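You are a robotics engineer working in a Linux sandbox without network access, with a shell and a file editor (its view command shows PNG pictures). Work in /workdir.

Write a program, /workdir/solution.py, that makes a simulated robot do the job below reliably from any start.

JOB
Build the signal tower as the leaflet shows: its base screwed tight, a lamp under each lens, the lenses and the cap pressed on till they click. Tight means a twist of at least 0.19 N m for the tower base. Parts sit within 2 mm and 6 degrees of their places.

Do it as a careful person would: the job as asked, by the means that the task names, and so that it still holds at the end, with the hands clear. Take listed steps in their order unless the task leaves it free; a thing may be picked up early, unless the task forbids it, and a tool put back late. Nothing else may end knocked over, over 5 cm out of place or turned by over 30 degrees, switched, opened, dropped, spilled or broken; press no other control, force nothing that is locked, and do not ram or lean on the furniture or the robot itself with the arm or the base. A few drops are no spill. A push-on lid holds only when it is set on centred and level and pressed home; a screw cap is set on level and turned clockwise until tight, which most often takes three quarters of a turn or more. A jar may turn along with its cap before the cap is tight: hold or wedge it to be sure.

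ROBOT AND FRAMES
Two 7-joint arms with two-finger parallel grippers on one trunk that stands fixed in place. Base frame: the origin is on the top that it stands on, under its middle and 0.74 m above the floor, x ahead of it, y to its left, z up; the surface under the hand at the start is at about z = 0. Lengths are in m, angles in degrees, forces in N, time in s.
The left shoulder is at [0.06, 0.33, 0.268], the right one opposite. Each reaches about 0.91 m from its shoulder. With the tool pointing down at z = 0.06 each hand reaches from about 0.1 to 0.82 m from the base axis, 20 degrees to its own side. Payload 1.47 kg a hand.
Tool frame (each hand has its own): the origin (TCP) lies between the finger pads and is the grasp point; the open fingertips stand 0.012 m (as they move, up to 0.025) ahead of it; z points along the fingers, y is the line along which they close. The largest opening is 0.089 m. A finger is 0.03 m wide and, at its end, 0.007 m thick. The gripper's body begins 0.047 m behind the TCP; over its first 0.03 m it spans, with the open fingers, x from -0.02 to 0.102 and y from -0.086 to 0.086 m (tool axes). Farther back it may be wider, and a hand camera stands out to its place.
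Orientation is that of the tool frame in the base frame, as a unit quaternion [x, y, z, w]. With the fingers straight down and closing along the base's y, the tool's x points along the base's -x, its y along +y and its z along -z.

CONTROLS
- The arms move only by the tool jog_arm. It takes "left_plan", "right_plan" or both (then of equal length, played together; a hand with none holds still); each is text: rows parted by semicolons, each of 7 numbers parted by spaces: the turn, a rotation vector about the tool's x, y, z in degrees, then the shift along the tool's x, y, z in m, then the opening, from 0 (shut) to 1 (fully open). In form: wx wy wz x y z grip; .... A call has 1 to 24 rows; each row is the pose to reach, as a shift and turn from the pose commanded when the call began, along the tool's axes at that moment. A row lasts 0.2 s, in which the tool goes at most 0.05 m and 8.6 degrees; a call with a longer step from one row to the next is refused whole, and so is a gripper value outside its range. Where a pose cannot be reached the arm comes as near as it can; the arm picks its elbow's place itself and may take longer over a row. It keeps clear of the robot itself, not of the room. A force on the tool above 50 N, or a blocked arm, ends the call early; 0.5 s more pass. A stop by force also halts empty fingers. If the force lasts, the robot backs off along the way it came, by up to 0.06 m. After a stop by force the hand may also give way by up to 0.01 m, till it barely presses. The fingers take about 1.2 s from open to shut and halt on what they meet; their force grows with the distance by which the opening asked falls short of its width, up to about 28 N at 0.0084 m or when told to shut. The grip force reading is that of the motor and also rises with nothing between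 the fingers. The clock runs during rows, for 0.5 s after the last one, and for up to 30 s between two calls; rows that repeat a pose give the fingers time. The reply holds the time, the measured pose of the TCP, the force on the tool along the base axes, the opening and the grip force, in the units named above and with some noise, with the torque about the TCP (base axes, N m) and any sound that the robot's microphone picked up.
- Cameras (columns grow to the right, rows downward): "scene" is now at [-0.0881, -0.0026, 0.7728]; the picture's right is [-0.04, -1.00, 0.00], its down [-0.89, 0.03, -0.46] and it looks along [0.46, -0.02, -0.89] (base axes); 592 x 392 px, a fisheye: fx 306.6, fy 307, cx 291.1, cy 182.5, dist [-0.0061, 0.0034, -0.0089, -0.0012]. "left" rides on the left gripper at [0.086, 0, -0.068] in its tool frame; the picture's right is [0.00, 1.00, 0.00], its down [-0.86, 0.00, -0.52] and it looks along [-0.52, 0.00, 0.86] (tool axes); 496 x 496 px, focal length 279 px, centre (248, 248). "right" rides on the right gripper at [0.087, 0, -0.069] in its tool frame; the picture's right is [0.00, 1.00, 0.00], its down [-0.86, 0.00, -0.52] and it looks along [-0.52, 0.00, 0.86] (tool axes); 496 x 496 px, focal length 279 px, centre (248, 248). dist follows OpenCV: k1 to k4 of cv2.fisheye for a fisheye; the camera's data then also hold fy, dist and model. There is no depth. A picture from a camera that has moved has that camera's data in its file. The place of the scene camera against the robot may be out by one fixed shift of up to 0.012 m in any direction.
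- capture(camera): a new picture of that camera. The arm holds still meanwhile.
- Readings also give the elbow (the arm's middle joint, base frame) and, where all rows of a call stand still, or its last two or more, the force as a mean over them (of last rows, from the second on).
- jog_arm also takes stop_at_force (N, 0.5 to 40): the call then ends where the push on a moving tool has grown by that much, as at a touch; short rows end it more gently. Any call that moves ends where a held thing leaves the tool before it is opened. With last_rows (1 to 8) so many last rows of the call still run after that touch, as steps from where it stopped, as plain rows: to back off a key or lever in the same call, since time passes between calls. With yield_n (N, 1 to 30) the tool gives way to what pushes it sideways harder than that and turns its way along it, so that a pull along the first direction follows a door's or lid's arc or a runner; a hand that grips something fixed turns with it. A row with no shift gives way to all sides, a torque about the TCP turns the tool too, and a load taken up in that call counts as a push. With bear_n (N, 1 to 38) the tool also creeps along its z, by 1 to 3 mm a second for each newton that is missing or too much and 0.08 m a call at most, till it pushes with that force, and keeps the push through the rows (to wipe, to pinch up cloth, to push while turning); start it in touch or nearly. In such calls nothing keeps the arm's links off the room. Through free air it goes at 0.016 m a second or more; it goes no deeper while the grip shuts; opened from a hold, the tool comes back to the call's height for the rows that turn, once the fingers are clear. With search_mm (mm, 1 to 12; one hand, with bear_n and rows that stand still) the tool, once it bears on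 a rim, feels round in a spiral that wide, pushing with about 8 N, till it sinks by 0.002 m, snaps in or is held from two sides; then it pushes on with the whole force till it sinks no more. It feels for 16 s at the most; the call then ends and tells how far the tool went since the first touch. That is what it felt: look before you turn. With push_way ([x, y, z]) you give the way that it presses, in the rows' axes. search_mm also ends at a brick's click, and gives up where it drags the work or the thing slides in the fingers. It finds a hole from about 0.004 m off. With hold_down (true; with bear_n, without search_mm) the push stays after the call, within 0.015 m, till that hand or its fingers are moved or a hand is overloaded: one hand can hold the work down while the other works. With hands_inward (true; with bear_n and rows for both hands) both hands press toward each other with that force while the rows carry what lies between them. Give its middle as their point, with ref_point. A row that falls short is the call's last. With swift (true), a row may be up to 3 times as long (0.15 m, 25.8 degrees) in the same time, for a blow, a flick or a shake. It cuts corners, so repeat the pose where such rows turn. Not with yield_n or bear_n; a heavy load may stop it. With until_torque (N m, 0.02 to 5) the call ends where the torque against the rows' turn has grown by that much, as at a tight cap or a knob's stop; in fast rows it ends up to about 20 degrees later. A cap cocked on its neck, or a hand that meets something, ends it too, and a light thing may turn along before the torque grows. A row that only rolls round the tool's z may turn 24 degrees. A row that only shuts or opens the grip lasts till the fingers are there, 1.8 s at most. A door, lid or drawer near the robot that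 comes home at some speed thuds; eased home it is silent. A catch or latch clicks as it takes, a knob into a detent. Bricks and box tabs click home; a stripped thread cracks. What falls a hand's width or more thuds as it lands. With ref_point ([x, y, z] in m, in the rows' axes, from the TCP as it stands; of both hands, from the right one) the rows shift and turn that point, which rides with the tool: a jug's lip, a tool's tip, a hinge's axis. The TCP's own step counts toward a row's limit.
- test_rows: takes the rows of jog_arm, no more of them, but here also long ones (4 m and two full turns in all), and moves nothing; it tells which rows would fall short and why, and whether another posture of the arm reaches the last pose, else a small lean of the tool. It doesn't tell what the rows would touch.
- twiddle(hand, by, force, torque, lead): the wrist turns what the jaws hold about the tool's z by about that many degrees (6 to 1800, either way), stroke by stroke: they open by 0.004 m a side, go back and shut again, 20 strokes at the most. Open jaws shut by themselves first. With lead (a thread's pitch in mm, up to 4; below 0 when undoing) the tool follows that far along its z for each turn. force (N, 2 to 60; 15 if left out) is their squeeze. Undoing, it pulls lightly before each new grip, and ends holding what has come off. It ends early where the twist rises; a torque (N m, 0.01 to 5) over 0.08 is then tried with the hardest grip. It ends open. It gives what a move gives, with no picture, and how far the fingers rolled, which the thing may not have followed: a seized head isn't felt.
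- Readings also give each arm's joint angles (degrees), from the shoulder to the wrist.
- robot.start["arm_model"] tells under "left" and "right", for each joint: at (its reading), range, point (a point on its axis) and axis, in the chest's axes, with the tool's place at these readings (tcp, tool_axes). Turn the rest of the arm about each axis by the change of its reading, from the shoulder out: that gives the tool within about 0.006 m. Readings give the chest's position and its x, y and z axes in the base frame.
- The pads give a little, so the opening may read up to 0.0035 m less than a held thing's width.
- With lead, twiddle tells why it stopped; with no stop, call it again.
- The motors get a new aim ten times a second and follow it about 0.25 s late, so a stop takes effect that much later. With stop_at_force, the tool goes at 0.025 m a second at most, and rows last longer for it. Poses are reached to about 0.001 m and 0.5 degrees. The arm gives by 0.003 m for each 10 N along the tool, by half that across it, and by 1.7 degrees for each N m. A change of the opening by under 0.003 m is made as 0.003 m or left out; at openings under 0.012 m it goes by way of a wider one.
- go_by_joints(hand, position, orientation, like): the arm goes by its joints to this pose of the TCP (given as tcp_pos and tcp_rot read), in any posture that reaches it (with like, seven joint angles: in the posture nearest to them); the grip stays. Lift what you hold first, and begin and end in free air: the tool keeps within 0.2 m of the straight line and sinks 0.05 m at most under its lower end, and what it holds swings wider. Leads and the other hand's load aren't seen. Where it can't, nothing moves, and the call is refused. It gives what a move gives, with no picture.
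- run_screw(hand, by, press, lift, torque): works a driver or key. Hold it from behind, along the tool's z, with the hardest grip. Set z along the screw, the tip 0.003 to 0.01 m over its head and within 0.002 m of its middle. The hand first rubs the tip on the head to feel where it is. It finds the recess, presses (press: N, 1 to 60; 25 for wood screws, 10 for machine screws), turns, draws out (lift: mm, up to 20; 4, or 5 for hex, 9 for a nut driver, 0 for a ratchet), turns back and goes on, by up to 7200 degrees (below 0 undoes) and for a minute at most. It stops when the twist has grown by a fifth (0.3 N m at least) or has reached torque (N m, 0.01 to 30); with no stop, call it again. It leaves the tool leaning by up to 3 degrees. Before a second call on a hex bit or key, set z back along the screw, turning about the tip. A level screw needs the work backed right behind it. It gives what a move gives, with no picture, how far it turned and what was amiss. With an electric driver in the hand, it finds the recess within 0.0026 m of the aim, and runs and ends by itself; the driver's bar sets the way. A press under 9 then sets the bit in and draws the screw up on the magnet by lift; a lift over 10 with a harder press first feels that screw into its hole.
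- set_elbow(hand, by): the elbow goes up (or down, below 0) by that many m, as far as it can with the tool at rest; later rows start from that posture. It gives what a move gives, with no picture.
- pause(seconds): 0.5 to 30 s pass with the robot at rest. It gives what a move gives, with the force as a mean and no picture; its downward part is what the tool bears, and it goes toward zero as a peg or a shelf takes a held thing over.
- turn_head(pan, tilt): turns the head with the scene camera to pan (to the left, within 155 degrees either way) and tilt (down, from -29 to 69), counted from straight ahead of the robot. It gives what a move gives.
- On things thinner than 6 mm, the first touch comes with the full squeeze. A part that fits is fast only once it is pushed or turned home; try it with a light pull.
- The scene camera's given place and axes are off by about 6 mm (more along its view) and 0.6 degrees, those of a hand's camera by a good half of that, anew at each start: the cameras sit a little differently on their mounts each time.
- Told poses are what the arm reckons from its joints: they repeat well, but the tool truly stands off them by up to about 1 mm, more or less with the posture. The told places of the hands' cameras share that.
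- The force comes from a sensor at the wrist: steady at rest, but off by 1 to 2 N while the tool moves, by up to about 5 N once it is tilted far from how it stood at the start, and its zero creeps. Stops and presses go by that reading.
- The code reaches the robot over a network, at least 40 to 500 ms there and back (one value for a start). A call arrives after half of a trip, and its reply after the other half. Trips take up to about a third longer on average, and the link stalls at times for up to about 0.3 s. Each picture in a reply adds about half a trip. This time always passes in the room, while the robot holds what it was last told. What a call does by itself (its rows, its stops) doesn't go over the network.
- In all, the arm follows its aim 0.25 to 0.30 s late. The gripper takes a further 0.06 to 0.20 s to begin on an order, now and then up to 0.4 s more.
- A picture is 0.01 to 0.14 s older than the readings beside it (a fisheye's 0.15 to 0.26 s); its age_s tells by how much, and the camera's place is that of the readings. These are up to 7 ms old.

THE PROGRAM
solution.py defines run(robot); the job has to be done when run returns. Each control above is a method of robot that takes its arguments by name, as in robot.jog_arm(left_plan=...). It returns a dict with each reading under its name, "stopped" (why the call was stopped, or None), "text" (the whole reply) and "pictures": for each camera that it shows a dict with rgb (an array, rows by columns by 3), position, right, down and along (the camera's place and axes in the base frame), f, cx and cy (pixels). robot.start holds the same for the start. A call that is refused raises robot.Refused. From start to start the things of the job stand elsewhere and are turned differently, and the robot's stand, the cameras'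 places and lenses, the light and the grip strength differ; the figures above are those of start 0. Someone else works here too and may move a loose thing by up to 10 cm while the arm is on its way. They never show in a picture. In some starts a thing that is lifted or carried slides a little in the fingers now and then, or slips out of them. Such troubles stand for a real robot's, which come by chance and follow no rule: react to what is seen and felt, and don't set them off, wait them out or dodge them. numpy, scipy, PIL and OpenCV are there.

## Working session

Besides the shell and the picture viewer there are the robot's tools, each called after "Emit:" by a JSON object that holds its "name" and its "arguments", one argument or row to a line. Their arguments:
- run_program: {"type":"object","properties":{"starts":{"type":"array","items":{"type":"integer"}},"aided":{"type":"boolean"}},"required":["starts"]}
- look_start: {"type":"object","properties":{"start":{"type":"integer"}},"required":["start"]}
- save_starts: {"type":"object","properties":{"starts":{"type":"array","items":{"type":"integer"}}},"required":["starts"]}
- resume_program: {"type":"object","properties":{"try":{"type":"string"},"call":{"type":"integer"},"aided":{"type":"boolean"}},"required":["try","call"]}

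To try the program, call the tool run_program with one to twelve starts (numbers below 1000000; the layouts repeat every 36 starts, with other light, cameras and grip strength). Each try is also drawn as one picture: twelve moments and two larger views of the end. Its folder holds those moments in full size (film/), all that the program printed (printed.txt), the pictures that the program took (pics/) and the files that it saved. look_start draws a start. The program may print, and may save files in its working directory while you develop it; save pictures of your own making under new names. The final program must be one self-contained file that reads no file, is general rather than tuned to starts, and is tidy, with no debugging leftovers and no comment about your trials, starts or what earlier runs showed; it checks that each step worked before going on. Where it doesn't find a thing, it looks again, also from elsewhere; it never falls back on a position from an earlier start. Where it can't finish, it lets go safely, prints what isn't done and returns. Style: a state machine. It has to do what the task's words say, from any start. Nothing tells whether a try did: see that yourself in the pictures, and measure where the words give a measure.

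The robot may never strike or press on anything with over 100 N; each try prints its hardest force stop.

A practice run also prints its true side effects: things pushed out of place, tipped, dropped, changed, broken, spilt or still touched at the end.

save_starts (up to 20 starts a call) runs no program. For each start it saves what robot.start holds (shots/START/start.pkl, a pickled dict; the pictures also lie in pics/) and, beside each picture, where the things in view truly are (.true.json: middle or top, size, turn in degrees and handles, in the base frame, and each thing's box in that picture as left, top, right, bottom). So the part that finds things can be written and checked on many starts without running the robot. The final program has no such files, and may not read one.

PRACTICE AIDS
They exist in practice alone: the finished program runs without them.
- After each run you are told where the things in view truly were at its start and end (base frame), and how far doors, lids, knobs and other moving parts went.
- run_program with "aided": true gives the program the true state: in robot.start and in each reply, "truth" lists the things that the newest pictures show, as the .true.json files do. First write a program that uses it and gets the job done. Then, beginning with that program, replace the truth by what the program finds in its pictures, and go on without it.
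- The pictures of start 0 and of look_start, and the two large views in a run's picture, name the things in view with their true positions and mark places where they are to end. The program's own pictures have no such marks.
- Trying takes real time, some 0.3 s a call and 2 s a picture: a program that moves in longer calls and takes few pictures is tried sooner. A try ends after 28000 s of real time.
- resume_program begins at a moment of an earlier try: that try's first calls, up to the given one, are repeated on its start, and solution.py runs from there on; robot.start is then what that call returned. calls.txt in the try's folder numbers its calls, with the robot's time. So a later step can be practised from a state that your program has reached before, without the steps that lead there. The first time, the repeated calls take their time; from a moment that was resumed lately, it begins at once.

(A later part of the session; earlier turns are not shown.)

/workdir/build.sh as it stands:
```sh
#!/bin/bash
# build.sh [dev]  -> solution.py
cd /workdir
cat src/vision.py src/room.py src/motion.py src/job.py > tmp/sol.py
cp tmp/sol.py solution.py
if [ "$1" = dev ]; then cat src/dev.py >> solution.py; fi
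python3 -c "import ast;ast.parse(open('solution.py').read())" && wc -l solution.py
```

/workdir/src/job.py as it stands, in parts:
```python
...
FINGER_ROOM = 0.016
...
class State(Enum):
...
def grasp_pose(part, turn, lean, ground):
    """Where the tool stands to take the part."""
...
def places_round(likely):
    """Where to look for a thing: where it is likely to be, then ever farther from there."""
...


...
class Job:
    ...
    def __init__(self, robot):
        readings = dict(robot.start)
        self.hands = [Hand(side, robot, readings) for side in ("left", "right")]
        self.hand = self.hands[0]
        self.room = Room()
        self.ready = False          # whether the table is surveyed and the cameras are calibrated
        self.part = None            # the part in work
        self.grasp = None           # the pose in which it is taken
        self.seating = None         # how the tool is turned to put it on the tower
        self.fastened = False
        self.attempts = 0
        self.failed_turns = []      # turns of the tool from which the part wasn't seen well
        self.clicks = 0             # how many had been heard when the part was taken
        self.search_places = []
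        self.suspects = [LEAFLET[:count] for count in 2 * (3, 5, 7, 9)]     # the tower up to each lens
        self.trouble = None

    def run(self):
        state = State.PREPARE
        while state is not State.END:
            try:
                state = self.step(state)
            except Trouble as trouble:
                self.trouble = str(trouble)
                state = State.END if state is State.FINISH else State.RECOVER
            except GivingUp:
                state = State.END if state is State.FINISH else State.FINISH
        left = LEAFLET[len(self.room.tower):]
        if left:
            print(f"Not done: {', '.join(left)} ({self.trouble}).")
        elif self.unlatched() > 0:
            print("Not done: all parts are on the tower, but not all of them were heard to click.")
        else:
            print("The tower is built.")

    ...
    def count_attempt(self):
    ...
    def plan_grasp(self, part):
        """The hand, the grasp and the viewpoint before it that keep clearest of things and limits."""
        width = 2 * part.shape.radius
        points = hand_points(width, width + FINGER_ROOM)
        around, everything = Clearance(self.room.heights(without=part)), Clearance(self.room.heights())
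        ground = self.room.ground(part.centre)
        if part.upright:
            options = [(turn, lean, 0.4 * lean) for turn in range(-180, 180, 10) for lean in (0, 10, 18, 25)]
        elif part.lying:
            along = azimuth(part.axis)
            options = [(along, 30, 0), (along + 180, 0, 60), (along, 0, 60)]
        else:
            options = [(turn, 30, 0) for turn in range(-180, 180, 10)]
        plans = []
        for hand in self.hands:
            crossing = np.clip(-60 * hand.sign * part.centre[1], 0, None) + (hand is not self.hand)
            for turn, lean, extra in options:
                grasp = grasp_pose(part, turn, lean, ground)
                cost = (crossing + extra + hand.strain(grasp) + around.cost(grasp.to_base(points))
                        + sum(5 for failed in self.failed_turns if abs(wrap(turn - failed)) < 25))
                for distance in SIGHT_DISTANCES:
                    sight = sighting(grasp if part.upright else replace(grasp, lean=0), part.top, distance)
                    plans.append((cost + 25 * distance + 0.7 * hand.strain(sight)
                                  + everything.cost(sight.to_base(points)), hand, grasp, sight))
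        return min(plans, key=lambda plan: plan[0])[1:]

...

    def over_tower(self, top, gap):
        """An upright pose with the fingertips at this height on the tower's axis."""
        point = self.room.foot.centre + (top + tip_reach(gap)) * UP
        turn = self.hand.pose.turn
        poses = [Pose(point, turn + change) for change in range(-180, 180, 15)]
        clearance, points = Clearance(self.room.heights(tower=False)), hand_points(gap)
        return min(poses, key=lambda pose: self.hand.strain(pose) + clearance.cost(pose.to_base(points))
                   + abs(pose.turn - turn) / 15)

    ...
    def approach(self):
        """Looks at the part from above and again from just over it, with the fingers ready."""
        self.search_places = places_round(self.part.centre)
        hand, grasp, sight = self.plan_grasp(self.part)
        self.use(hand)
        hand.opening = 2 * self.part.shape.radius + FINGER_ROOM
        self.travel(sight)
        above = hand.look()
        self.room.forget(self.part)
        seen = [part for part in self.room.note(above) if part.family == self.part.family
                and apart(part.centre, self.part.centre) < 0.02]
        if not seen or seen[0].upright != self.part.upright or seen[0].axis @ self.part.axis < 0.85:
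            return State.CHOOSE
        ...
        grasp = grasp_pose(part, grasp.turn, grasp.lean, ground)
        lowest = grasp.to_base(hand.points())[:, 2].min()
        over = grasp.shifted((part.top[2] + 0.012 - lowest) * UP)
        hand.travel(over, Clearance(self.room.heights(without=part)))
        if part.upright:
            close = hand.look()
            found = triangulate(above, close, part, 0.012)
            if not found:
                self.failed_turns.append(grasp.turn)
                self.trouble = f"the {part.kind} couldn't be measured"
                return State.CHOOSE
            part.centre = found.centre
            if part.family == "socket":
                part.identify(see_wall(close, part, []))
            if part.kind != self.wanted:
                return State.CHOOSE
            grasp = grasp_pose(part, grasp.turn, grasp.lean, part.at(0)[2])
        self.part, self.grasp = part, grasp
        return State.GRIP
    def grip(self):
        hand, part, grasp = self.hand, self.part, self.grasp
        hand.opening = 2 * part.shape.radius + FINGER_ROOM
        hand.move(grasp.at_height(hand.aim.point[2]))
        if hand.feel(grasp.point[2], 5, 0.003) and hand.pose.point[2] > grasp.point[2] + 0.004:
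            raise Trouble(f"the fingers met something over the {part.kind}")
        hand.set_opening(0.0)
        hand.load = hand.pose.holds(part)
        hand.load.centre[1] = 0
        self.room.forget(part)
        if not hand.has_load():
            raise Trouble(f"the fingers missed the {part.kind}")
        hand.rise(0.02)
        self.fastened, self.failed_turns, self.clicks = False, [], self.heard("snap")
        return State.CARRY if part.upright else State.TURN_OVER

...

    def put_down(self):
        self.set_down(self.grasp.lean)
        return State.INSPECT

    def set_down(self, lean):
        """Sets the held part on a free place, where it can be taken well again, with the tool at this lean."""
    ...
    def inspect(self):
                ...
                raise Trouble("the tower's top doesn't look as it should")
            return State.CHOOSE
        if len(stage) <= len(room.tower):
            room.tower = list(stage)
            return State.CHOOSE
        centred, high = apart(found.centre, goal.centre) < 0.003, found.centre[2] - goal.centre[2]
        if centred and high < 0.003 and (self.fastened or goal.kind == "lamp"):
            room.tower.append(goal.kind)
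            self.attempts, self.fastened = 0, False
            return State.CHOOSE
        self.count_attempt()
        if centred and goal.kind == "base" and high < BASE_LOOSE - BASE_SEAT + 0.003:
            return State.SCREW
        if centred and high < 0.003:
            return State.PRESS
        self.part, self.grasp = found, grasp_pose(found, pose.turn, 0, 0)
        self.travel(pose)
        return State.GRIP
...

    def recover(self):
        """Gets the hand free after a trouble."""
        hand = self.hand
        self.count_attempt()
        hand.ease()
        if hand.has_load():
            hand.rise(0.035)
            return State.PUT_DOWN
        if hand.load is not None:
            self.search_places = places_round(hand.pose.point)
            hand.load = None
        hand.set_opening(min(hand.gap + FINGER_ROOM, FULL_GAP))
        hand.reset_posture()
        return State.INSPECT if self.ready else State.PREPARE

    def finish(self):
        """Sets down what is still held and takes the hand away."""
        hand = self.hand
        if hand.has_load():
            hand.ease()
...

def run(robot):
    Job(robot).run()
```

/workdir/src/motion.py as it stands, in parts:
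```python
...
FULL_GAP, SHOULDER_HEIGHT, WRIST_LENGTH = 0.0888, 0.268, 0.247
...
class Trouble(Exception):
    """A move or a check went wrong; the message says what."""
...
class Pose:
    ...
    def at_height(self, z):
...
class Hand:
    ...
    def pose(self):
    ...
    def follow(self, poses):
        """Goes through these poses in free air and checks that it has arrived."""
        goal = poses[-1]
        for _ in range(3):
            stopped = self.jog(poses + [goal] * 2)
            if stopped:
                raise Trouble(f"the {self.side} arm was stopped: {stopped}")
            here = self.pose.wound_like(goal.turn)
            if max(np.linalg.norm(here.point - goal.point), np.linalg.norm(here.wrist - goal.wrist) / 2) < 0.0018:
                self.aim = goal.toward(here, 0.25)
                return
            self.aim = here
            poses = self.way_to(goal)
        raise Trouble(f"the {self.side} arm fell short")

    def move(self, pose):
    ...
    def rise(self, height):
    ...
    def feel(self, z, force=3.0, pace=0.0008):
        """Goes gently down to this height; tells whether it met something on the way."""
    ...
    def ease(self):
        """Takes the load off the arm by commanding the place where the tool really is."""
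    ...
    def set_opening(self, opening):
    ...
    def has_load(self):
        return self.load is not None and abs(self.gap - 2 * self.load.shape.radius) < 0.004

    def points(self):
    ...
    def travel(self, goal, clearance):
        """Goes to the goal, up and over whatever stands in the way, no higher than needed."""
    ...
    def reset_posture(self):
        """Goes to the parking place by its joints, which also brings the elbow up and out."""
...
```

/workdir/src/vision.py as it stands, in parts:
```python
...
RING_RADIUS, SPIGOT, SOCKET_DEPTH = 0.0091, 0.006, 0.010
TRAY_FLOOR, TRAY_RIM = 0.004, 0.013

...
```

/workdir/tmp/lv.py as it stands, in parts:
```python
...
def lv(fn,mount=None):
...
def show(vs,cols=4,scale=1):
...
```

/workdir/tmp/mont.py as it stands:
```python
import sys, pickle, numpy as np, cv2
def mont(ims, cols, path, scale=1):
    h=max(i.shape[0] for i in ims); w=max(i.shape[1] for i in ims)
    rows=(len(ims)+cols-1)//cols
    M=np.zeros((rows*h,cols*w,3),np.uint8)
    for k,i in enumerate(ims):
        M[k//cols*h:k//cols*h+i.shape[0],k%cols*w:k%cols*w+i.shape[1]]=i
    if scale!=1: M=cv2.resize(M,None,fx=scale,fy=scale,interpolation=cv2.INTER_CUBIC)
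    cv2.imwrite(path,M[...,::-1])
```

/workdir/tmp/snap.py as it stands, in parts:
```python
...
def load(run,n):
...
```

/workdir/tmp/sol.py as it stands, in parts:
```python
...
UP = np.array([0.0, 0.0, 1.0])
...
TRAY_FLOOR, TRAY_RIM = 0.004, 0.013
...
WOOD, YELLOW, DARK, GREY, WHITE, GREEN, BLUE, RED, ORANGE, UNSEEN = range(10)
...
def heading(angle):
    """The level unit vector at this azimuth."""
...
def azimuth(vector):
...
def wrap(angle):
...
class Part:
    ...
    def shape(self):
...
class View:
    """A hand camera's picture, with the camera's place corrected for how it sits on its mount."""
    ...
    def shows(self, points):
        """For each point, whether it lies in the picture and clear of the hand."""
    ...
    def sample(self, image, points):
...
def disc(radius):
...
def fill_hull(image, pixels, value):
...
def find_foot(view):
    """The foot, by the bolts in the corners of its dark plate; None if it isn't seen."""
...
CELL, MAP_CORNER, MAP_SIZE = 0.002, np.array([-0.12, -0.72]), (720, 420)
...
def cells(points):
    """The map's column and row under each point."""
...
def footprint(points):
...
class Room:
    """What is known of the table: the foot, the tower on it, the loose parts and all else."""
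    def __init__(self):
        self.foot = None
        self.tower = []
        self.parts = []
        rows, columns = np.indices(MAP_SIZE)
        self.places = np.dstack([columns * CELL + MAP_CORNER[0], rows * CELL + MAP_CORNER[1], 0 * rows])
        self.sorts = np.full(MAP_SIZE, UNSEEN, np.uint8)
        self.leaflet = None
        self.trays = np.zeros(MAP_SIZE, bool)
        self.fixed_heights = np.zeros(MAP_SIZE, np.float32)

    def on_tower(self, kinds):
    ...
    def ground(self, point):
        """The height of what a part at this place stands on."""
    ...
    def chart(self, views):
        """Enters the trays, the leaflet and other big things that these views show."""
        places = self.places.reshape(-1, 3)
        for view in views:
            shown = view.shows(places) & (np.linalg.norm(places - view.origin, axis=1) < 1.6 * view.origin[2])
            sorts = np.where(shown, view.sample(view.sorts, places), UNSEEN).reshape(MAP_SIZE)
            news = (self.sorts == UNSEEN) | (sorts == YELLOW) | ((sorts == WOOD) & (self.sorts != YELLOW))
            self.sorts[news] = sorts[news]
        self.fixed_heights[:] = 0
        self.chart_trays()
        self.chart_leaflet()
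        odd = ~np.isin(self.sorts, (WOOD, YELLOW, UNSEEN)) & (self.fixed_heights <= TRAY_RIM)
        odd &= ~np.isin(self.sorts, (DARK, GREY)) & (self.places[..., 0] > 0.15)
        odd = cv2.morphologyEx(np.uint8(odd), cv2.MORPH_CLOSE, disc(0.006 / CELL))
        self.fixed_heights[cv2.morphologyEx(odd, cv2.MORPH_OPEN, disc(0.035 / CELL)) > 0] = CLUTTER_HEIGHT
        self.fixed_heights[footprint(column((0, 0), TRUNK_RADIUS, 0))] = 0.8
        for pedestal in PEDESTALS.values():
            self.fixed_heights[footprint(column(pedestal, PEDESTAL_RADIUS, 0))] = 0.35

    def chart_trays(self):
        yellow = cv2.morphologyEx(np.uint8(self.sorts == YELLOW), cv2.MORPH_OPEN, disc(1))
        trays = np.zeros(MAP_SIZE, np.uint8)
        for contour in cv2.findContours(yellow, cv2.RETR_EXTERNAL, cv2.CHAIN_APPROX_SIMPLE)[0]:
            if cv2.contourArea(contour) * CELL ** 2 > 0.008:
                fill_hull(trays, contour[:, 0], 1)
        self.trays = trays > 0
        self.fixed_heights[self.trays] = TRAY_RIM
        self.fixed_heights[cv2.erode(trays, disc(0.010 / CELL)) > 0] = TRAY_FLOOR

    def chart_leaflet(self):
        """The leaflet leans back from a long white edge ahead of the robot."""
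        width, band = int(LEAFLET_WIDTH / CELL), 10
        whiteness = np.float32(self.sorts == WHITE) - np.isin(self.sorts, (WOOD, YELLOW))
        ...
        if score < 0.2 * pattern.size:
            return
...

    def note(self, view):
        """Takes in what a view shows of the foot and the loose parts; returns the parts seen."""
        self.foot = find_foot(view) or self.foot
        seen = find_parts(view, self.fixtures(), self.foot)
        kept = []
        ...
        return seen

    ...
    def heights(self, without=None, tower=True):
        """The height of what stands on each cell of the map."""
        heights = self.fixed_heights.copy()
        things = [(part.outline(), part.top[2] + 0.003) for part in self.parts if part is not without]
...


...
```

View /workdir/tmp/a.png

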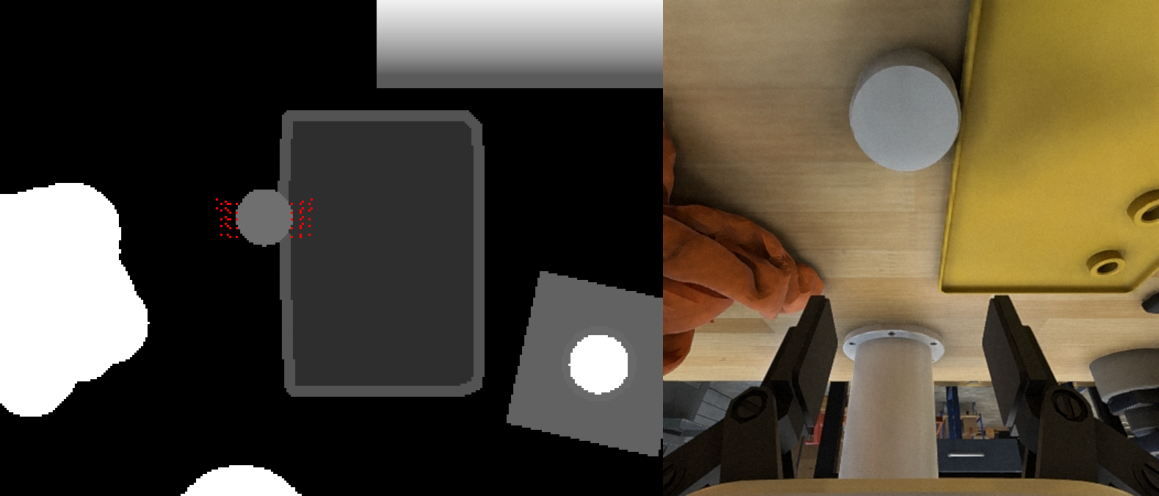

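```bash
cd /workdir && python3 - <<'E'
p='src/room.py'; s=open(p).read()
def rep(a,b,cnt=1):
    global s
    assert s.count(a)==cnt,(a,s.count(a))
    s=s.replace(a,b)
rep('''        self.trays = np.zeros(MAP_SIZE, bool)
        self.fixed_heights = np.zeros(MAP_SIZE, np.float32)
''','''        self.yellow = np.zeros(MAP_SIZE, np.uint8)
        self.slant = np.full(MAP_SIZE, 1.2)         # how far from straight down each cell was seen
        self.trays = np.zeros(MAP_SIZE, np.float32)
        self.fixed_heights = np.zeros(MAP_SIZE, np.float32)
''')
rep('''"""Enters the trays, the leaflet and other big things that these views show."""''','''"""Enters the leaflet and other big things that these views show."""''')
rep('''            news = (self.sorts == UNSEEN) | (sorts == YELLOW) | ((sorts == WOOD) & (self.sorts != YELLOW))
''','''            news = (self.sorts == UNSEEN) | np.isin(sorts, (WOOD, YELLOW))
''')
rep('''        self.chart_trays()
''','')
rep(''' & (self.fixed_heights <= TRAY_RIM)
''',''' & (self.fixed_heights == 0)
''')
a=s.index('    def chart_trays(self):'); b=s.index('    def chart_leaflet(self):')
s=s[:a]+'''    def chart_trays(self, view):
        """Enters the trays' floors and rims, going by the steepest view of each cell."""
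        places = (self.places + TRAY_RIM / 2 * UP).reshape(-1, 3)
        slant = np.hypot(*(places - view.origin).T[:2]).reshape(MAP_SIZE) / view.origin[2]
        sorts = np.where(view.shows(places), view.sample(view.sorts, places), UNSEEN).reshape(MAP_SIZE)
        news = np.isin(sorts, (WOOD, YELLOW)) & (slant < np.maximum(self.slant, 0.45))
        self.yellow[news], self.slant[news] = sorts[news] == YELLOW, slant[news]
        yellow = cv2.morphologyEx(self.yellow, cv2.MORPH_OPEN, disc(2))
        trays = np.zeros(MAP_SIZE, np.uint8)
        for contour in cv2.findContours(yellow, cv2.RETR_EXTERNAL, cv2.CHAIN_APPROX_SIMPLE)[0]:
            if cv2.contourArea(contour) * CELL ** 2 > 0.008:
                fill_hull(trays, contour[:, 0], 1)
        self.trays = np.float32(np.where(cv2.erode(trays, disc(0.008 / CELL)), TRAY_FLOOR, TRAY_RIM * trays))

'''+s[b:]
rep('''        self.foot = find_foot(view) or self.foot
        seen = find_parts''','''        self.chart_trays(view)
        self.foot = find_foot(view) or self.foot
        seen = find_parts''')
rep('heights = self.fixed_heights.copy()','heights = np.maximum(self.fixed_heights, self.trays)')
rep('"""Takes in what a view shows of the foot and the loose parts; returns the parts seen."""','"""Takes in what a view shows of the trays, the foot and the loose parts; returns the parts seen."""')
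open(p,'w').write(s)
E
./build.sh dev; cd tmp; cat lv.py | head -20; cat > t11.py <<'E'
import sys,glob,pickle
from sol import *
from lv import rv
ims=[]
for run in sys.argv[1:]:
    room=Room(); out=[]; tr={}
    for f in sorted(glob.glob(f'/workdir/runs/{run}/v*.pkl')):
        d=pickle.load(open(f,'rb'))
        for t in d['truth']:
            if 'tray' in t['name']: tr[t['name']]=t
        if d['state']!='SURVEY' and not (d['state']=='APPROACH' and d['pos'][2]>.075): continue
        p=dict(d['pic']); p['rgb']=cv2.imdecode(p['rgb'],1); v=View(p,d['mount'],d['gap']); room.chart_trays(v)
        if len(tr)<2 or d['state']=='SURVEY': continue
        true=np.zeros(MAP_SIZE,bool)
        for t in tr.values():
            c=np.array(t['centre']); a,b=heading(t['yaw'])*t['size'][0]/2,heading(t['yaw']+90)*t['size'][1]/2
            true|=footprint(np.array([c+a+b,c+a-b,c-a-b,c-a+b]))
        got=room.trays>0
        near=np.hypot(*(room.places-v.origin).transpose(2,0,1)[:2])<.06
        over=(cv2.distanceTransform(np.uint8(~true),cv2.DIST_L2,3)*2)*got; under=(cv2.distanceTransform(np.uint8(~got),cv2.DIST_L2,3)*2)*true
        out.append(f"{over[near].max():.0f}/{under[near].max():.0f}")
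        if len(out)==1: out.insert(0,f"all {over.max():.0f}/{under.max():.0f}:")
    print(run[4:],*out)
E
OMP_NUM_THREADS=1 python3 t11.py $(cd ../runs; ls -d 03[45]_*)
```

```text
1773 solution.py
import sys,pickle,glob; sys.path.insert(0,'/workdir/tmp')
from sol import *
from mont import mont
np.set_printoptions(suppress=True,precision=2,linewidth=220)
def lv(fn,mount=None):
    d=pickle.load(open(fn,'rb')); p=dict(d['pic']); p['rgb']=cv2.imdecode(p['rgb'],1)
    v=View(p,d['mount'] if mount is None else mount,d['gap'],d['load'] is not None); v.d=d; v.fn=fn; return v
def rv(run,n,mount=None): return lv(glob.glob(f'/workdir/runs/{run}/v{n:04d}.pkl')[0],mount)
def show(vs,cols=4,scale=1):
    ims=[]
    for v in vs:
        im=v if isinstance(v,np.ndarray) else cv2.putText(np.array(v.picture['rgb']),v.fn.split('runs/')[1][:-4]+' '+v.d['state'],(5,15),0,0.5,(0,255,255),1)
        ims.append(im)
    mont(ims,min(cols,len(ims)),'/workdir/tmp/a.png',scale)
if __name__=='__main__':
    show([rv(sys.argv[1],int(n)) for n in sys.argv[2:]])
start2 all 4/10: 0/0 0/0 2/0 2/5 0/2 2/3 0/0 0/0 0/0 2/0 0/4 0/0 0/0 0/0 0/0 0/7 0/2 0/0
start22 all 8/54: 0/2 2/2 2/0 6/26 8/3 0/0 8/0 4/5 0/2 0/10 0/4 0/3 0/11 0/0 0/0 2/18 4/0 0/2
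start32 all 6/40: 0/2 0/0 0/9 6/52 0/75 0/0 0/4 4/0 2/5 2/5 2/5 0/0 4/0 0/5 0/2 0/0 0/0 0/0 0/0
start35 all 6/9: 2/5 2/3 0/0 6/0 0/0 0/0 6/0 6/0 0/5 6/0 2/5 2/5 0/5 0/0 0/0 4/0 4/0 0/0
start4 all 2/58: 0/2 0/2 2/5 0/399 0/353 2/0 0/313 0/258 0/18 0/35 0/5 0/0 0/5 0/0 0/0 0/46 0/0 0/0
start8 all 2/21: 0/0 0/0 0/0 2/5 0/7 0/0 0/7 0/0 0/0 0/3 0/5 0/0 2/0 0/0 2/5
start36 all 8/34: 0/3 0/2 4/0 0/2 0/0 4/2 2/0 0/6 0/0 0/6 0/5 0/3 2/0 2/2 4/0
start39 all 2/43: 0/0 0/2 0/0 2/18 2/2 0/0 0/5 2/0 2/2 2/3 0/103 0/75 0/0 0/0 0/0 2/16 2/0 0/0
start41 all 4/43: 0/2 0/0 0/0 2/0 0/10 0/10 0/64 0/0 0/5 2/3 2/5 0/0 0/0 0/0 0/14 2/0 2/2 0/0
start42 all 2/48: 0/2 0/14 2/0 2/0 0/0 0/0 0/2 2/0 0/2 0/3 0/5 0/27 0/24 0/37 0/44
start43 all 2/49: 0/0 0/0 0/0 0/0 0/0 2/7 0/5 0/0 0/2 0/5 0/2 0/5 0/5 0/3 2/0 0/0 2/7
start45 all 6/44: 4/4 4/4 6/0 4/0 4/0 0/2 2/5 2/0 0/0 4/5 0/0 0/0 0/3 0/5 0/0 2/0 2/0
start46 all 6/31: 0/0 0/0 0/0 0/0 0/6 0/0 0/0 2/2 0/41 2/0 0/2 0/0 0/0 0/36 0/7 0/0
start47 all 8/46: 0/2 0/7 0/5 4/54 0/67 0/0 4/0 4/37 0/0 6/0 2/3 2/5 2/0 0/5
start48 all 6/38: 2/36 4/5 2/2 2/0 4/5 4/0 2/0 2/0 4/2 0/7 0/0 2/0 2/0 0/0 6/0 2/0 2/3 0/3
start50 all 4/48: 0/0 0/5 2/0 2/0 0/58 0/342 0/0 0/8 0/29 2/6 0/5 0/5 0/3 0/0 0/0 0/7 0/0 0/0 0/0
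start51 all 4/54: 0/0 0/2 0/0 2/63 2/0 0/73 2/2 2/0 0/28 2/3 2/0 2/0 0/0 0/0
start52 all 4/27: 0/0 0/0 2/0 2/2 0/0 0/55 2/4 4/0 0/52 4/0 0/5 0/85 0/0 0/0 0/0
```

```bash
cd /workdir/tmp; cat > t12.py <<'E'
from lv import *
ims=[]
for run,k in (('034_start4',3),('035_start50',4),('035_start52',5)):
    fs=[f for f in sorted(glob.glob(f'/workdir/runs/{run}/v*.pkl')) if (lambda d:d['state']=='APPROACH' and d['pos'][2]>.075)(pickle.load(open(f,'rb')))]
    v=lv(fs[k]); ims.append(np.array(v.picture['rgb']))
    r,g,b=v.rgb.transpose(2,0,1); ims.append(np.dstack([np.uint8(np.clip((b/r-.1)/.6,0,1)*255)]*3)); ims[-1][(v.sorts==YELLOW),2]=0
show(ims[::2]+ims[1::2],3,0.7)
E
OMP_NUM_THREADS=1 python3 t12.py
```

```text
(no output)
```

View /workdir/tmp/a.png

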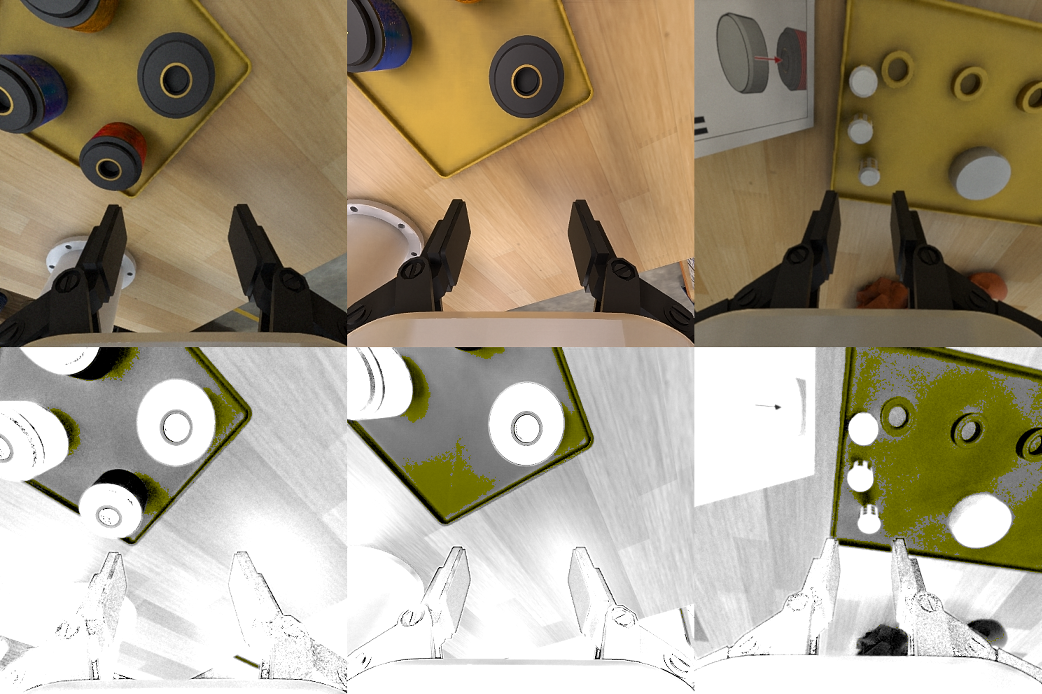

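```bash
cd /workdir/tmp; cat > t13.py <<'E'
from lv import *
T=[];W=[]
room=Room()
for run in sorted(glob.glob('/workdir/runs/03[45]_*')):
    tr={}; t_,w_=[],[]
    for f in sorted(glob.glob(run+'/v*.pkl')):
        d=pickle.load(open(f,'rb'))
        for t in d['truth']:
            if 'tray' in t['name']: tr[t['name']]=t
        if d['state']!='SURVEY' and not (d['state']=='APPROACH' and d['pos'][2]>.075): continue
        if len(tr)<2: continue
        v=lv(f); true=np.zeros(MAP_SIZE,bool)
        for t in tr.values():
            c=np.array(t['centre']); a,b=heading(t['yaw'])*t['size'][0]/2,heading(t['yaw']+90)*t['size'][1]/2
            true|=footprint(np.array([c+a+b,c+a-b,c-a-b,c-a+b]))
        ins=cv2.erode(np.uint8(true),disc(6))>0; out=(cv2.dilate(np.uint8(true),disc(7))==0)&(room.places[...,0]>.15)&(room.places[...,0]<.45)&(abs(room.places[...,1])<.4)
        im=cv2.GaussianBlur(v.rgb,(0,0),1.0); q=im[...,2]/im[...,0]
        for m,L in ((ins,t_),(out,w_)):
            P=room.places[m]; P=P[v.shows(P)&(np.hypot(*(P-v.origin).T[:2])<.6*v.origin[2])]; P=P[np.isin(v.sample(v.sorts,P),(WOOD,YELLOW))]
            if len(P)>200: L.append(np.percentile(v.sample(q,P),[2,50,90]))
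    t_,w_=np.array(t_),np.array(w_)
    print(run[-8:],'tray p50 max %.2f p90 max %.2f'%(t_[:,1].max(),t_[:,2].max()),'wood p2 min %.2f p50 min %.2f'%(w_[:,0].min(),w_[:,1].min()))
E
OMP_NUM_THREADS=1 python3 t13.py
```

```text
4_start2 tray p50 max 0.36 p90 max 0.54 wood p2 min 0.41 p50 min 0.53
_start22 tray p50 max 0.37 p90 max 0.43 wood p2 min 0.40 p50 min 0.48
_start32 tray p50 max 0.39 p90 max 0.50 wood p2 min 0.40 p50 min 0.55
_start35 tray p50 max 0.35 p90 max 0.54 wood p2 min 0.40 p50 min 0.49
4_start4 tray p50 max 0.43 p90 max 0.54 wood p2 min 0.42 p50 min 0.53
4_start8 tray p50 max 0.36 p90 max 0.51 wood p2 min 0.41 p50 min 0.51
_start36 tray p50 max 0.38 p90 max 0.51 wood p2 min 0.40 p50 min 0.52
_start39 tray p50 max 0.38 p90 max 0.50 wood p2 min 0.41 p50 min 0.52
_start41 tray p50 max 0.39 p90 max 0.46 wood p2 min 0.40 p50 min 0.54
_start42 tray p50 max 0.39 p90 max 0.46 wood p2 min 0.34 p50 min 0.55
_start43 tray p50 max 0.36 p90 max 0.44 wood p2 min 0.41 p50 min 0.52
_start45 tray p50 max 0.39 p90 max 0.50 wood p2 min 0.40 p50 min 0.52
_start46 tray p50 max 0.36 p90 max 0.41 wood p2 min 0.42 p50 min 0.49
_start47 tray p50 max 0.38 p90 max 0.43 wood p2 min 0.35 p50 min 0.52
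_start48 tray p50 max 0.38 p90 max 0.51 wood p2 min 0.39 p50 min 0.54
_start50 tray p50 max 0.40 p90 max 0.47 wood p2 min 0.39 p50 min 0.52
_start51 tray p50 max 0.39 p90 max 0.42 wood p2 min 0.38 p50 min 0.53
_start52 tray p50 max 0.37 p90 max 0.42 wood p2 min 0.40 p50 min 0.52
```

```bash
cd /workdir && python3 - <<'E'
p='src/room.py'; s=open(p).read()
def rep(a,b,cnt=1):
    global s
    assert s.count(a)==cnt,(a,s.count(a))
    s=s.replace(a,b)
rep('''        sorts = np.where(view.shows(places), view.sample(view.sorts, places), UNSEEN).reshape(MAP_SIZE)
        news = np.isin(sorts, (WOOD, YELLOW)) & (slant < np.maximum(self.slant, 0.45))
''','''        doubtful = (view.sorts == WOOD) & (view.rgb[..., 2] < 0.48 * view.rgb[..., 0])      # sheen or shadow
        sorts = view.sample(np.where(doubtful, UNSEEN, view.sorts), places).reshape(MAP_SIZE)
        news = (np.isin(sorts, (WOOD, YELLOW)) & view.shows(places).reshape(MAP_SIZE)
                & (slant < np.maximum(self.slant, 0.45)))
''')
rep("cv2.morphologyEx(self.yellow, cv2.MORPH_OPEN, disc(2))","cv2.morphologyEx(self.yellow, cv2.MORPH_OPEN, disc(1))")
open(p,'w').write(s)
E
./build.sh dev; cd tmp; OMP_NUM_THREADS=1 python3 t11.py $(cd ../runs; ls -d 03[45]_*)
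```

```text
1775 solution.py
start2 all 4/7: 0/0 0/0 2/0 2/2 0/0 2/2 0/0 0/0 2/0 4/0 0/2 2/0 2/0 0/0 0/0 2/5 11/0 0/0
start22 all 8/36: 0/0 2/0 2/0 6/0 8/2 0/0 8/0 4/5 2/0 0/7 0/2 0/0 0/3 0/0 0/0 4/15 4/0 0/0
start32 all 6/8: 0/0 0/0 0/0 6/0 6/0 0/0 2/2 6/0 2/3 2/3 2/3 0/0 6/0 2/5 0/0 0/0 0/0 2/0 0/0
start35 all 8/7: 2/5 2/3 0/0 8/0 0/0 0/0 8/0 8/0 0/5 8/0 4/5 2/5 0/5 0/0 0/0 4/0 6/0 0/0
start4 all 4/7: 0/2 0/0 2/5 2/0 0/0 4/0 0/7 0/5 0/2 0/5 0/5 0/0 0/5 0/0 0/0 0/0 0/0 0/0
start8 all 2/5: 0/0 0/0 0/0 2/5 2/5 0/0 0/5 0/0 2/0 0/3 0/5 2/0 2/0 0/0 2/3
start36 all 8/10: 0/3 0/0 4/0 0/0 0/0 4/2 4/0 0/4 0/0 0/2 0/5 2/3 2/0 2/3 4/0
start39 all 4/7: 0/0 2/0 0/0 2/0 2/2 0/0 0/5 2/0 4/0 4/5 2/3 2/0 0/0 0/0 0/0 2/0 2/0 4/0
start41 all 4/37: 2/0 0/0 0/0 4/0 0/3 2/8 2/2 2/0 2/3 2/2 2/5 0/0 0/0 0/0 0/2 2/0 2/0 0/0
start42 all 2/7: 0/2 0/2 2/0 2/0 0/0 0/0 2/2 2/0 0/0 2/5 2/5 0/2 0/0 2/5 2/2
start43 all 4/7: 0/0 0/0 0/0 0/0 0/0 2/7 0/5 0/0 2/2 0/5 2/0 0/5 0/5 2/3 2/0 0/0 4/2
start45 all 6/8: 6/4 6/4 6/0 6/0 6/0 0/2 4/5 2/0 0/0 6/5 0/0 0/0 0/0 0/5 0/0 2/0 2/0
start46 all 6/8: 2/0 2/0 0/0 0/0 0/4 0/0 0/0 4/2 0/8 2/0 0/2 0/0 0/0 0/8 0/7 0/0
start47 all 8/8: 0/0 0/0 0/5 6/3 8/0 0/0 4/0 4/0 0/0 8/0 4/3 2/5 4/0 2/5
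start48 all 6/7: 2/3 4/5 2/0 2/0 4/5 4/0 2/0 2/0 4/2 2/5 2/0 4/0 2/0 0/0 6/0 4/0 2/2 0/5
start50 all 4/5: 0/0 0/5 2/0 2/0 2/0 0/5 0/0 2/0 0/0 2/0 0/3 0/5 0/5 0/0 0/0 4/3 0/0 0/0 0/0
start51 all 4/14: 0/0 0/2 0/0 4/0 4/0 0/8 2/0 4/0 0/4 4/3 2/0 4/0 0/0 0/0
start52 all 4/7: 0/0 0/0 2/0 2/0 0/0 4/2 2/2 4/0 2/0 4/0 4/5 2/0 0/0 4/0 0/0
```

```bash
cd /workdir && python3 - <<'E'
p='src/room.py'; s=open(p).read()
def rep(a,b,cnt=1):
    global s
    assert s.count(a)==cnt,(a,s.count(a))
    s=s.replace(a,b)
rep('''                fill_hull(trays, contour[:, 0], 1)
''','''                moments = cv2.moments(cv2.convexHull(contour))
                _, sides, angle = cv2.minAreaRect(contour)
                sides = [min(TRAY_SIDES, key=lambda known: abs(known - side * CELL)) / CELL for side in sides]
                middle = (moments["m10"] / moments["m00"], moments["m01"] / moments["m00"])
                fill_hull(trays, cv2.boxPoints((middle, sides, angle)), 1)
''')
rep('''        news = (np.isin(sorts, (WOOD, YELLOW)) & view.shows(places).reshape(MAP_SIZE)
                & (slant < np.maximum(self.slant, 0.45)))
''','''        news = (np.isin(sorts, (WOOD, YELLOW)) & view.shows(places).reshape(MAP_SIZE)
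                & (slant < np.maximum(self.slant, 0.45)))
''')
open(p,'w').write(s)
p='src/vision.py'; s=open(p).read()
rep('TRAY_FLOOR, TRAY_RIM = 0.004, 0.013','TRAY_FLOOR, TRAY_RIM, TRAY_SIDES = 0.004, 0.013, (0.17, 0.25)')
open(p,'w').write(s)
E
./build.sh dev; cd tmp; OMP_NUM_THREADS=1 python3 t11.py $(cd ../runs; ls -d 03[45]_*)
```

```text
1779 solution.py
start2 all 3/3: 0/0 0/2 0/0 2/0 0/0 2/0 0/0 0/0 0/0 2/0 0/2 0/0 0/0 0/0 0/0 0/2 0/0 0/0
start22 all 10/10: 0/0 2/0 2/0 6/2 8/2 0/0 8/0 8/0 0/0 2/6 2/0 0/2 0/2 0/0 0/0 0/2 6/0 0/2
start32 all 7/7: 0/0 0/0 0/0 6/0 4/0 0/0 0/2 4/0 2/0 2/0 2/0 2/0 4/0 2/2 0/0 0/0 0/0 2/0 0/0
start35 all 4/4: 0/0 2/0 0/0 4/0 0/0 0/0 4/0 4/0 0/2 4/0 2/0 0/2 0/2 0/0 0/0 2/0 2/0 0/0
start4 all 2/2: 0/2 0/2 2/0 2/0 0/0 2/0 0/2 0/0 0/2 0/0 0/0 0/0 0/2 0/0 0/0 0/0 0/0 0/0
start8 all 2/2: 0/0 0/0 0/0 0/2 0/2 0/0 0/2 0/0 2/0 0/0 0/0 2/0 0/0 0/0 2/0
start36 all 8/8: 0/2 0/2 2/0 0/2 0/0 2/2 2/0 0/6 0/2 0/4 4/2 2/2 0/2 0/2 2/0
start39 all 2/2: 0/0 0/2 0/2 2/0 2/0 0/0 0/2 0/0 2/0 2/0 2/0 2/0 0/0 0/0 0/0 0/0 2/0 0/0
start41 all 5/5: 0/0 0/0 0/0 4/0 0/0 0/2 2/2 2/0 0/0 2/2 2/2 0/0 0/0 0/0 0/0 0/0 2/0 0/0
start42 all 2/2: 0/0 0/2 2/0 0/0 0/0 0/0 0/2 0/0 0/2 0/2 0/2 0/2 0/0 0/2 0/2
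start43 all 3/3: 0/0 0/0 0/0 0/0 0/0 2/2 0/0 0/0 0/0 0/0 2/0 0/0 0/0 2/2 2/0 0/0 2/0
start45 all 6/6: 4/2 4/2 4/0 4/0 4/0 0/2 2/4 0/0 0/0 2/0 0/0 0/4 0/4 0/4 0/0 0/0 2/4
start46 all 5/5: 0/0 0/0 0/0 0/0 0/4 0/2 0/0 2/4 0/5 0/2 0/2 0/0 0/0 0/5 0/5 0/0
start47 all 5/4: 0/0 0/0 0/0 4/2 4/0 0/0 4/4 4/0 0/0 5/0 2/0 0/0 2/0 0/0
start48 all 2/2: 0/0 0/0 0/0 0/0 0/0 0/0 2/0 2/0 0/0 0/2 0/0 0/0 2/0 0/0 0/0 0/0 2/0 0/2
start50 all 4/4: 0/0 0/3 0/2 0/2 2/0 0/0 0/0 0/0 0/0 2/0 0/0 0/0 0/0 0/0 0/0 2/0 0/0 0/0 0/0
start51 all 5/5: 0/0 0/2 0/2 2/0 2/0 0/3 0/0 2/0 0/2 2/0 2/0 2/0 0/0 0/0
start52 all 5/5: 0/2 0/0 2/0 2/0 0/0 3/0 0/2 0/0 2/0 2/0 2/0 2/2 0/0 0/0 0/0
```

```bash
cd /workdir/tmp; cat > t14.py <<'E'
from lv import *
ims=[]
for run,k in (('034_start22',5),('035_start36',8),('035_start47',10)):
    room=Room(); tr={}; n=0
    for f in sorted(glob.glob(f'/workdir/runs/{run}/v*.pkl')):
        d=pickle.load(open(f,'rb'))
        for t in d['truth']:
            if 'tray' in t['name']: tr[t['name']]=t
        if d['state']!='SURVEY' and not (d['state']=='APPROACH' and d['pos'][2]>.075): continue
        room.chart_trays(lv(f)); n+=d['state']!='SURVEY'
        if n==k: break
    im=np.dstack([room.yellow*200,room.yellow*200,np.uint8(room.trays>.01)*255])
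    for t in tr.values():
        c=np.array(t['centre']); a,b=heading(t['yaw'])*t['size'][0]/2,heading(t['yaw']+90)*t['size'][1]/2
        cv2.polylines(im,[np.round(cells(np.array([c+a+b,c+a-b,c-a-b,c-a+b]))).astype(np.int32)],True,(255,0,0))
    ims.append(cv2.resize(im[160:540,140:310],None,fx=2,fy=2,interpolation=0))
cv2.imwrite('a.png',np.hstack(ims)[...,::-1])
E
OMP_NUM_THREADS=1 python3 t14.py
```

```text
(no output)
```

View /workdir/tmp/a.png

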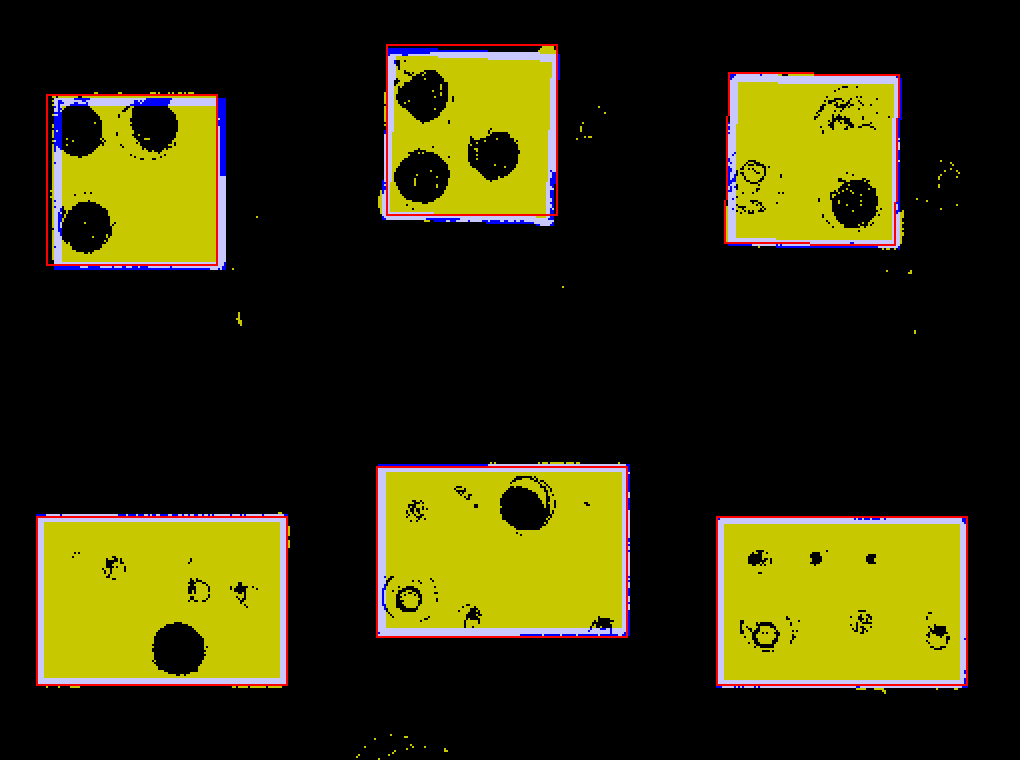

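```bash
cd /workdir && python3 - <<'E'
p='src/room.py'; s=open(p).read()
def rep(a,b,cnt=1):
    global s
    assert s.count(a)==cnt,(a,s.count(a))
    s=s.replace(a,b)
rep('''                moments = cv2.moments(cv2.convexHull(contour))
                _, sides, angle = cv2.minAreaRect(contour)
''','''                middle, sides, angle = cv2.minAreaRect(contour)
''')
rep('''                middle = (moments["m10"] / moments["m00"], moments["m01"] / moments["m00"])
''','')
open(p,'w').write(s)
E
./build.sh dev; cd tmp; OMP_NUM_THREADS=1 python3 t11.py $(cd ../runs; ls -d 03[45]_*) | python3 -c "
import sys,re
for l in sys.stdin:
    v=[int(x) for x in re.findall(r'(\d+)(?=/)|(?<=/)(\d+)',l) for x in x if x]; print(l.split()[0],v[:2],max(v[2:]),end='; ')"; cd ..; for r in 39 43 45 50; do grep -E "^== (APPROACH|SEARCH|TURN|RECOVER|INSPECT base)|   part " runs/035_start$r/log.txt | grep -B3 -A4 -E "SEARCH|TURN|RECOVER" | cut -c1-100 | tr '\n' '|'; echo; done
```

```text
1777 solution.py
start2 [3, 3] 4; start22 [6, 6] 6; start32 [6, 6] 6; start35 [4, 4] 4; start4 [2, 3] 2; start8 [2, 2] 2; start36 [9, 9] 4; start39 [4, 4] 3; start41 [5, 5] 4; start42 [2, 2] 2; start43 [3, 3] 2; start45 [6, 6] 6; start46 [5, 5] 5; start47 [5, 4] 5; start48 [2, 2] 2; start50 [4, 4] 4; start51 [5, 5] 3; start52 [5, 5] 5;    part lamp [299.6 213.6  13. ] [-0.9 -0.3  0. ] -> CHOOSE|== APPROACH lamp #302|   part lamp [297.8 212.7  13. ] [0.9 0.3 0. ] -> GRIP|== TURN_OVER lamp #309|== APPROACH lamp #313|   part lamp [408.9  48.3  17.4] [0. 0. 1.] -> GRIP|== APPROACH red #337|   part red [ 251.1 -260.6   25.7] [0. 0. 1.] -> GRIP|
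   part green [ 423.1 -281.    22. ] [0. 0. 1.] -> CHOOSE|== APPROACH green #116|   part lens [ 429.7 -286.9   22. ] [0. 0. 1.] -> CHOOSE|== SEARCH green #118|== APPROACH green #120|   part green [ 429.  -198.9   22.2] [0. 0. 1.] -> GRIP|== APPROACH lamp #161|   part lamp [307.7 177.8  19.8] [0. 0. 1.] -> GRIP|
   part lamp [318.4 314.5  16. ] [0. 0. 1.] -> CHOOSE|== APPROACH lamp #294|   part lamp [318.3 315.   16. ] [0. 0. 1.] -> CHOOSE|== SEARCH lamp #296|== APPROACH lamp #298|   part lamp [382.1 309.6  15.3] [0. 0. 1.] -> GRIP|== APPROACH red #331|   part red [ 250.9 -260.4   25.6] [0. 0. 1.] -> GRIP|
== APPROACH base #38|   part base [156.6 226.7  20.4] [0. 0. 1.] -> GRIP|== RECOVER base #47|== INSPECT base #51|== APPROACH base #57|   part base [155.3 188.3  20.4] [0. 0. 1.] -> GRIP|== INSPECT base #87|
```

```bash
cd /workdir && python3 - <<'E'
p='src/job.py'; s=open(p).read()
def rep(a,b,cnt=1):
    global s
    assert s.count(a)==cnt,(a,s.count(a))
    s=s.replace(a,b)
rep('''        self.failed_turns = []      # turns of the tool from which the part wasn't seen well
''','''        self.failed_turns = []      # turns of the tool at which the part wasn't seen or taken well
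''')
rep('''        self.trouble = None

    def run(self):''','''        self.trouble = None         # what went wrong last
        self.failed_in = None       # and in which state

    def run(self):''')
rep('''                self.trouble = str(trouble)
                state = State.END if state is State.FINISH else State.RECOVER
            except GivingUp:
                state = State.END if state is State.FINISH else State.FINISH
''','''                self.trouble, self.failed_in = str(trouble), state
                state = State.END if state is State.FINISH else State.RECOVER
            except GivingUp:
                state = State.FINISH
''')
rep('''            print(f"Not done: {', '.join(left)} ({self.trouble}).")
''','''            print(f"Not done: {', '.join(left)} ({self.trouble or 'it was tried again and again'}).")
''')
rep('''sum(5 for failed in self.failed_turns if abs(wrap(turn - failed)) < 25))''','''sum(12 for failed in self.failed_turns if abs(wrap(2 * (turn - failed))) < 50))''')
rep('''    def over_tower(self, top, gap):
''','''    def free_hand(self):
        """Opens the fingers, after lowering what they still hold on to whatever is below."""
        hand = self.hand
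        hand.ease()
        if hand.has_load():
            hand.feel(0.02, pace=0.003)
        hand.load = None
        hand.set_opening(min(hand.gap + FINGER_ROOM, FULL_GAP))

    def over_tower(self, top, gap):
''')
rep('''        hand, grasp, sight = self.plan_grasp(self.part)
''','''        hand, _, sight = self.plan_grasp(self.part)
''')
rep('''        ground = self.room.ground(part.centre)
        if part.lying:
            grasp = replace(grasp, turn=grasp.turn + wrap(azimuth(part.axis) - azimuth(self.part.axis)))
        grasp = grasp_pose(part, grasp.turn, grasp.lean, ground)
''','''        best_hand, grasp, _ = self.plan_grasp(part)
        if best_hand is not hand:
            return State.CHOOSE
''')
rep('''        hand.move(grasp.at_height(hand.aim.point[2]))
        if hand.feel''','''        self.failed_turns.append(grasp.turn)
        hand.move(grasp.at_height(hand.aim.point[2]))
        if hand.feel''')
rep('''            raise Trouble(f"the fingers missed the {part.kind}")
''','''            raise Trouble(f"the fingers missed the {part.kind}, or caught something with it")
''')
rep('''    def put_down(self):
        self.set_down(self.grasp.lean)
''','''    def put_down(self):
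        self.hand.ease()
        self.hand.rise(0.035)
        self.set_down(self.grasp.lean)
''')
rep('''            self.attempts, self.fastened = 0, False
''','''            self.attempts, self.fastened, self.trouble = 0, False, None
''')
a=s.index('    def recover(self):'); b=s.index('def run(robot):')
s=s[:a]+'''    def recover(self):
        """Gets the hand free after a trouble."""
        hand = self.hand
        if hand.has_load() and self.failed_in is not State.PUT_DOWN:
            return State.PUT_DOWN
        self.count_attempt()
        if hand.load is not None:
            self.search_places = places_round(hand.pose.point)
        self.free_hand()
        hand.reset_posture()
        return State.INSPECT if self.ready else State.PREPARE

    def finish(self):
        self.free_hand()
        self.travel(self.hand.parking)
        return State.END


'''+s[b:]
open(p,'w').write(s)
p='src/motion.py'; s=open(p).read()
rep('''        return self.load is not None and abs(self.gap - 2 * self.load.shape.radius) < 0.004
''','''        """Whether the fingers stand as wide as the part that they should hold."""
        return self.load is not None and -0.004 < self.gap - 2 * self.load.shape.radius < 0.0012
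''')
rep('''was stopped: {stopped}")''','''was stopped: {stopped.partition(';')[0]}")''')
open(p,'w').write(s)
E
./build.sh dev; cd tmp; python3 - <<'E'
import pickle,glob
last=None
for f in sorted(glob.glob('/workdir/runs/035_start39/v*.pkl')):
    d=pickle.load(open(f,'rb')); L=sorted((t['centre'],t['tilt']) for t in d['truth'] if t['name']=='plug-in lamp' and t['centre'][1]>.1 and t['centre'][2]<.03)
    if L and L!=last and f[-8:-4]>'0240': print(f[-8:-4],d['state'],L)
    last=L or last
E
```

```text
1781 solution.py
0242 CARRY [([0.297, 0.214, 0.013], 90)]
```

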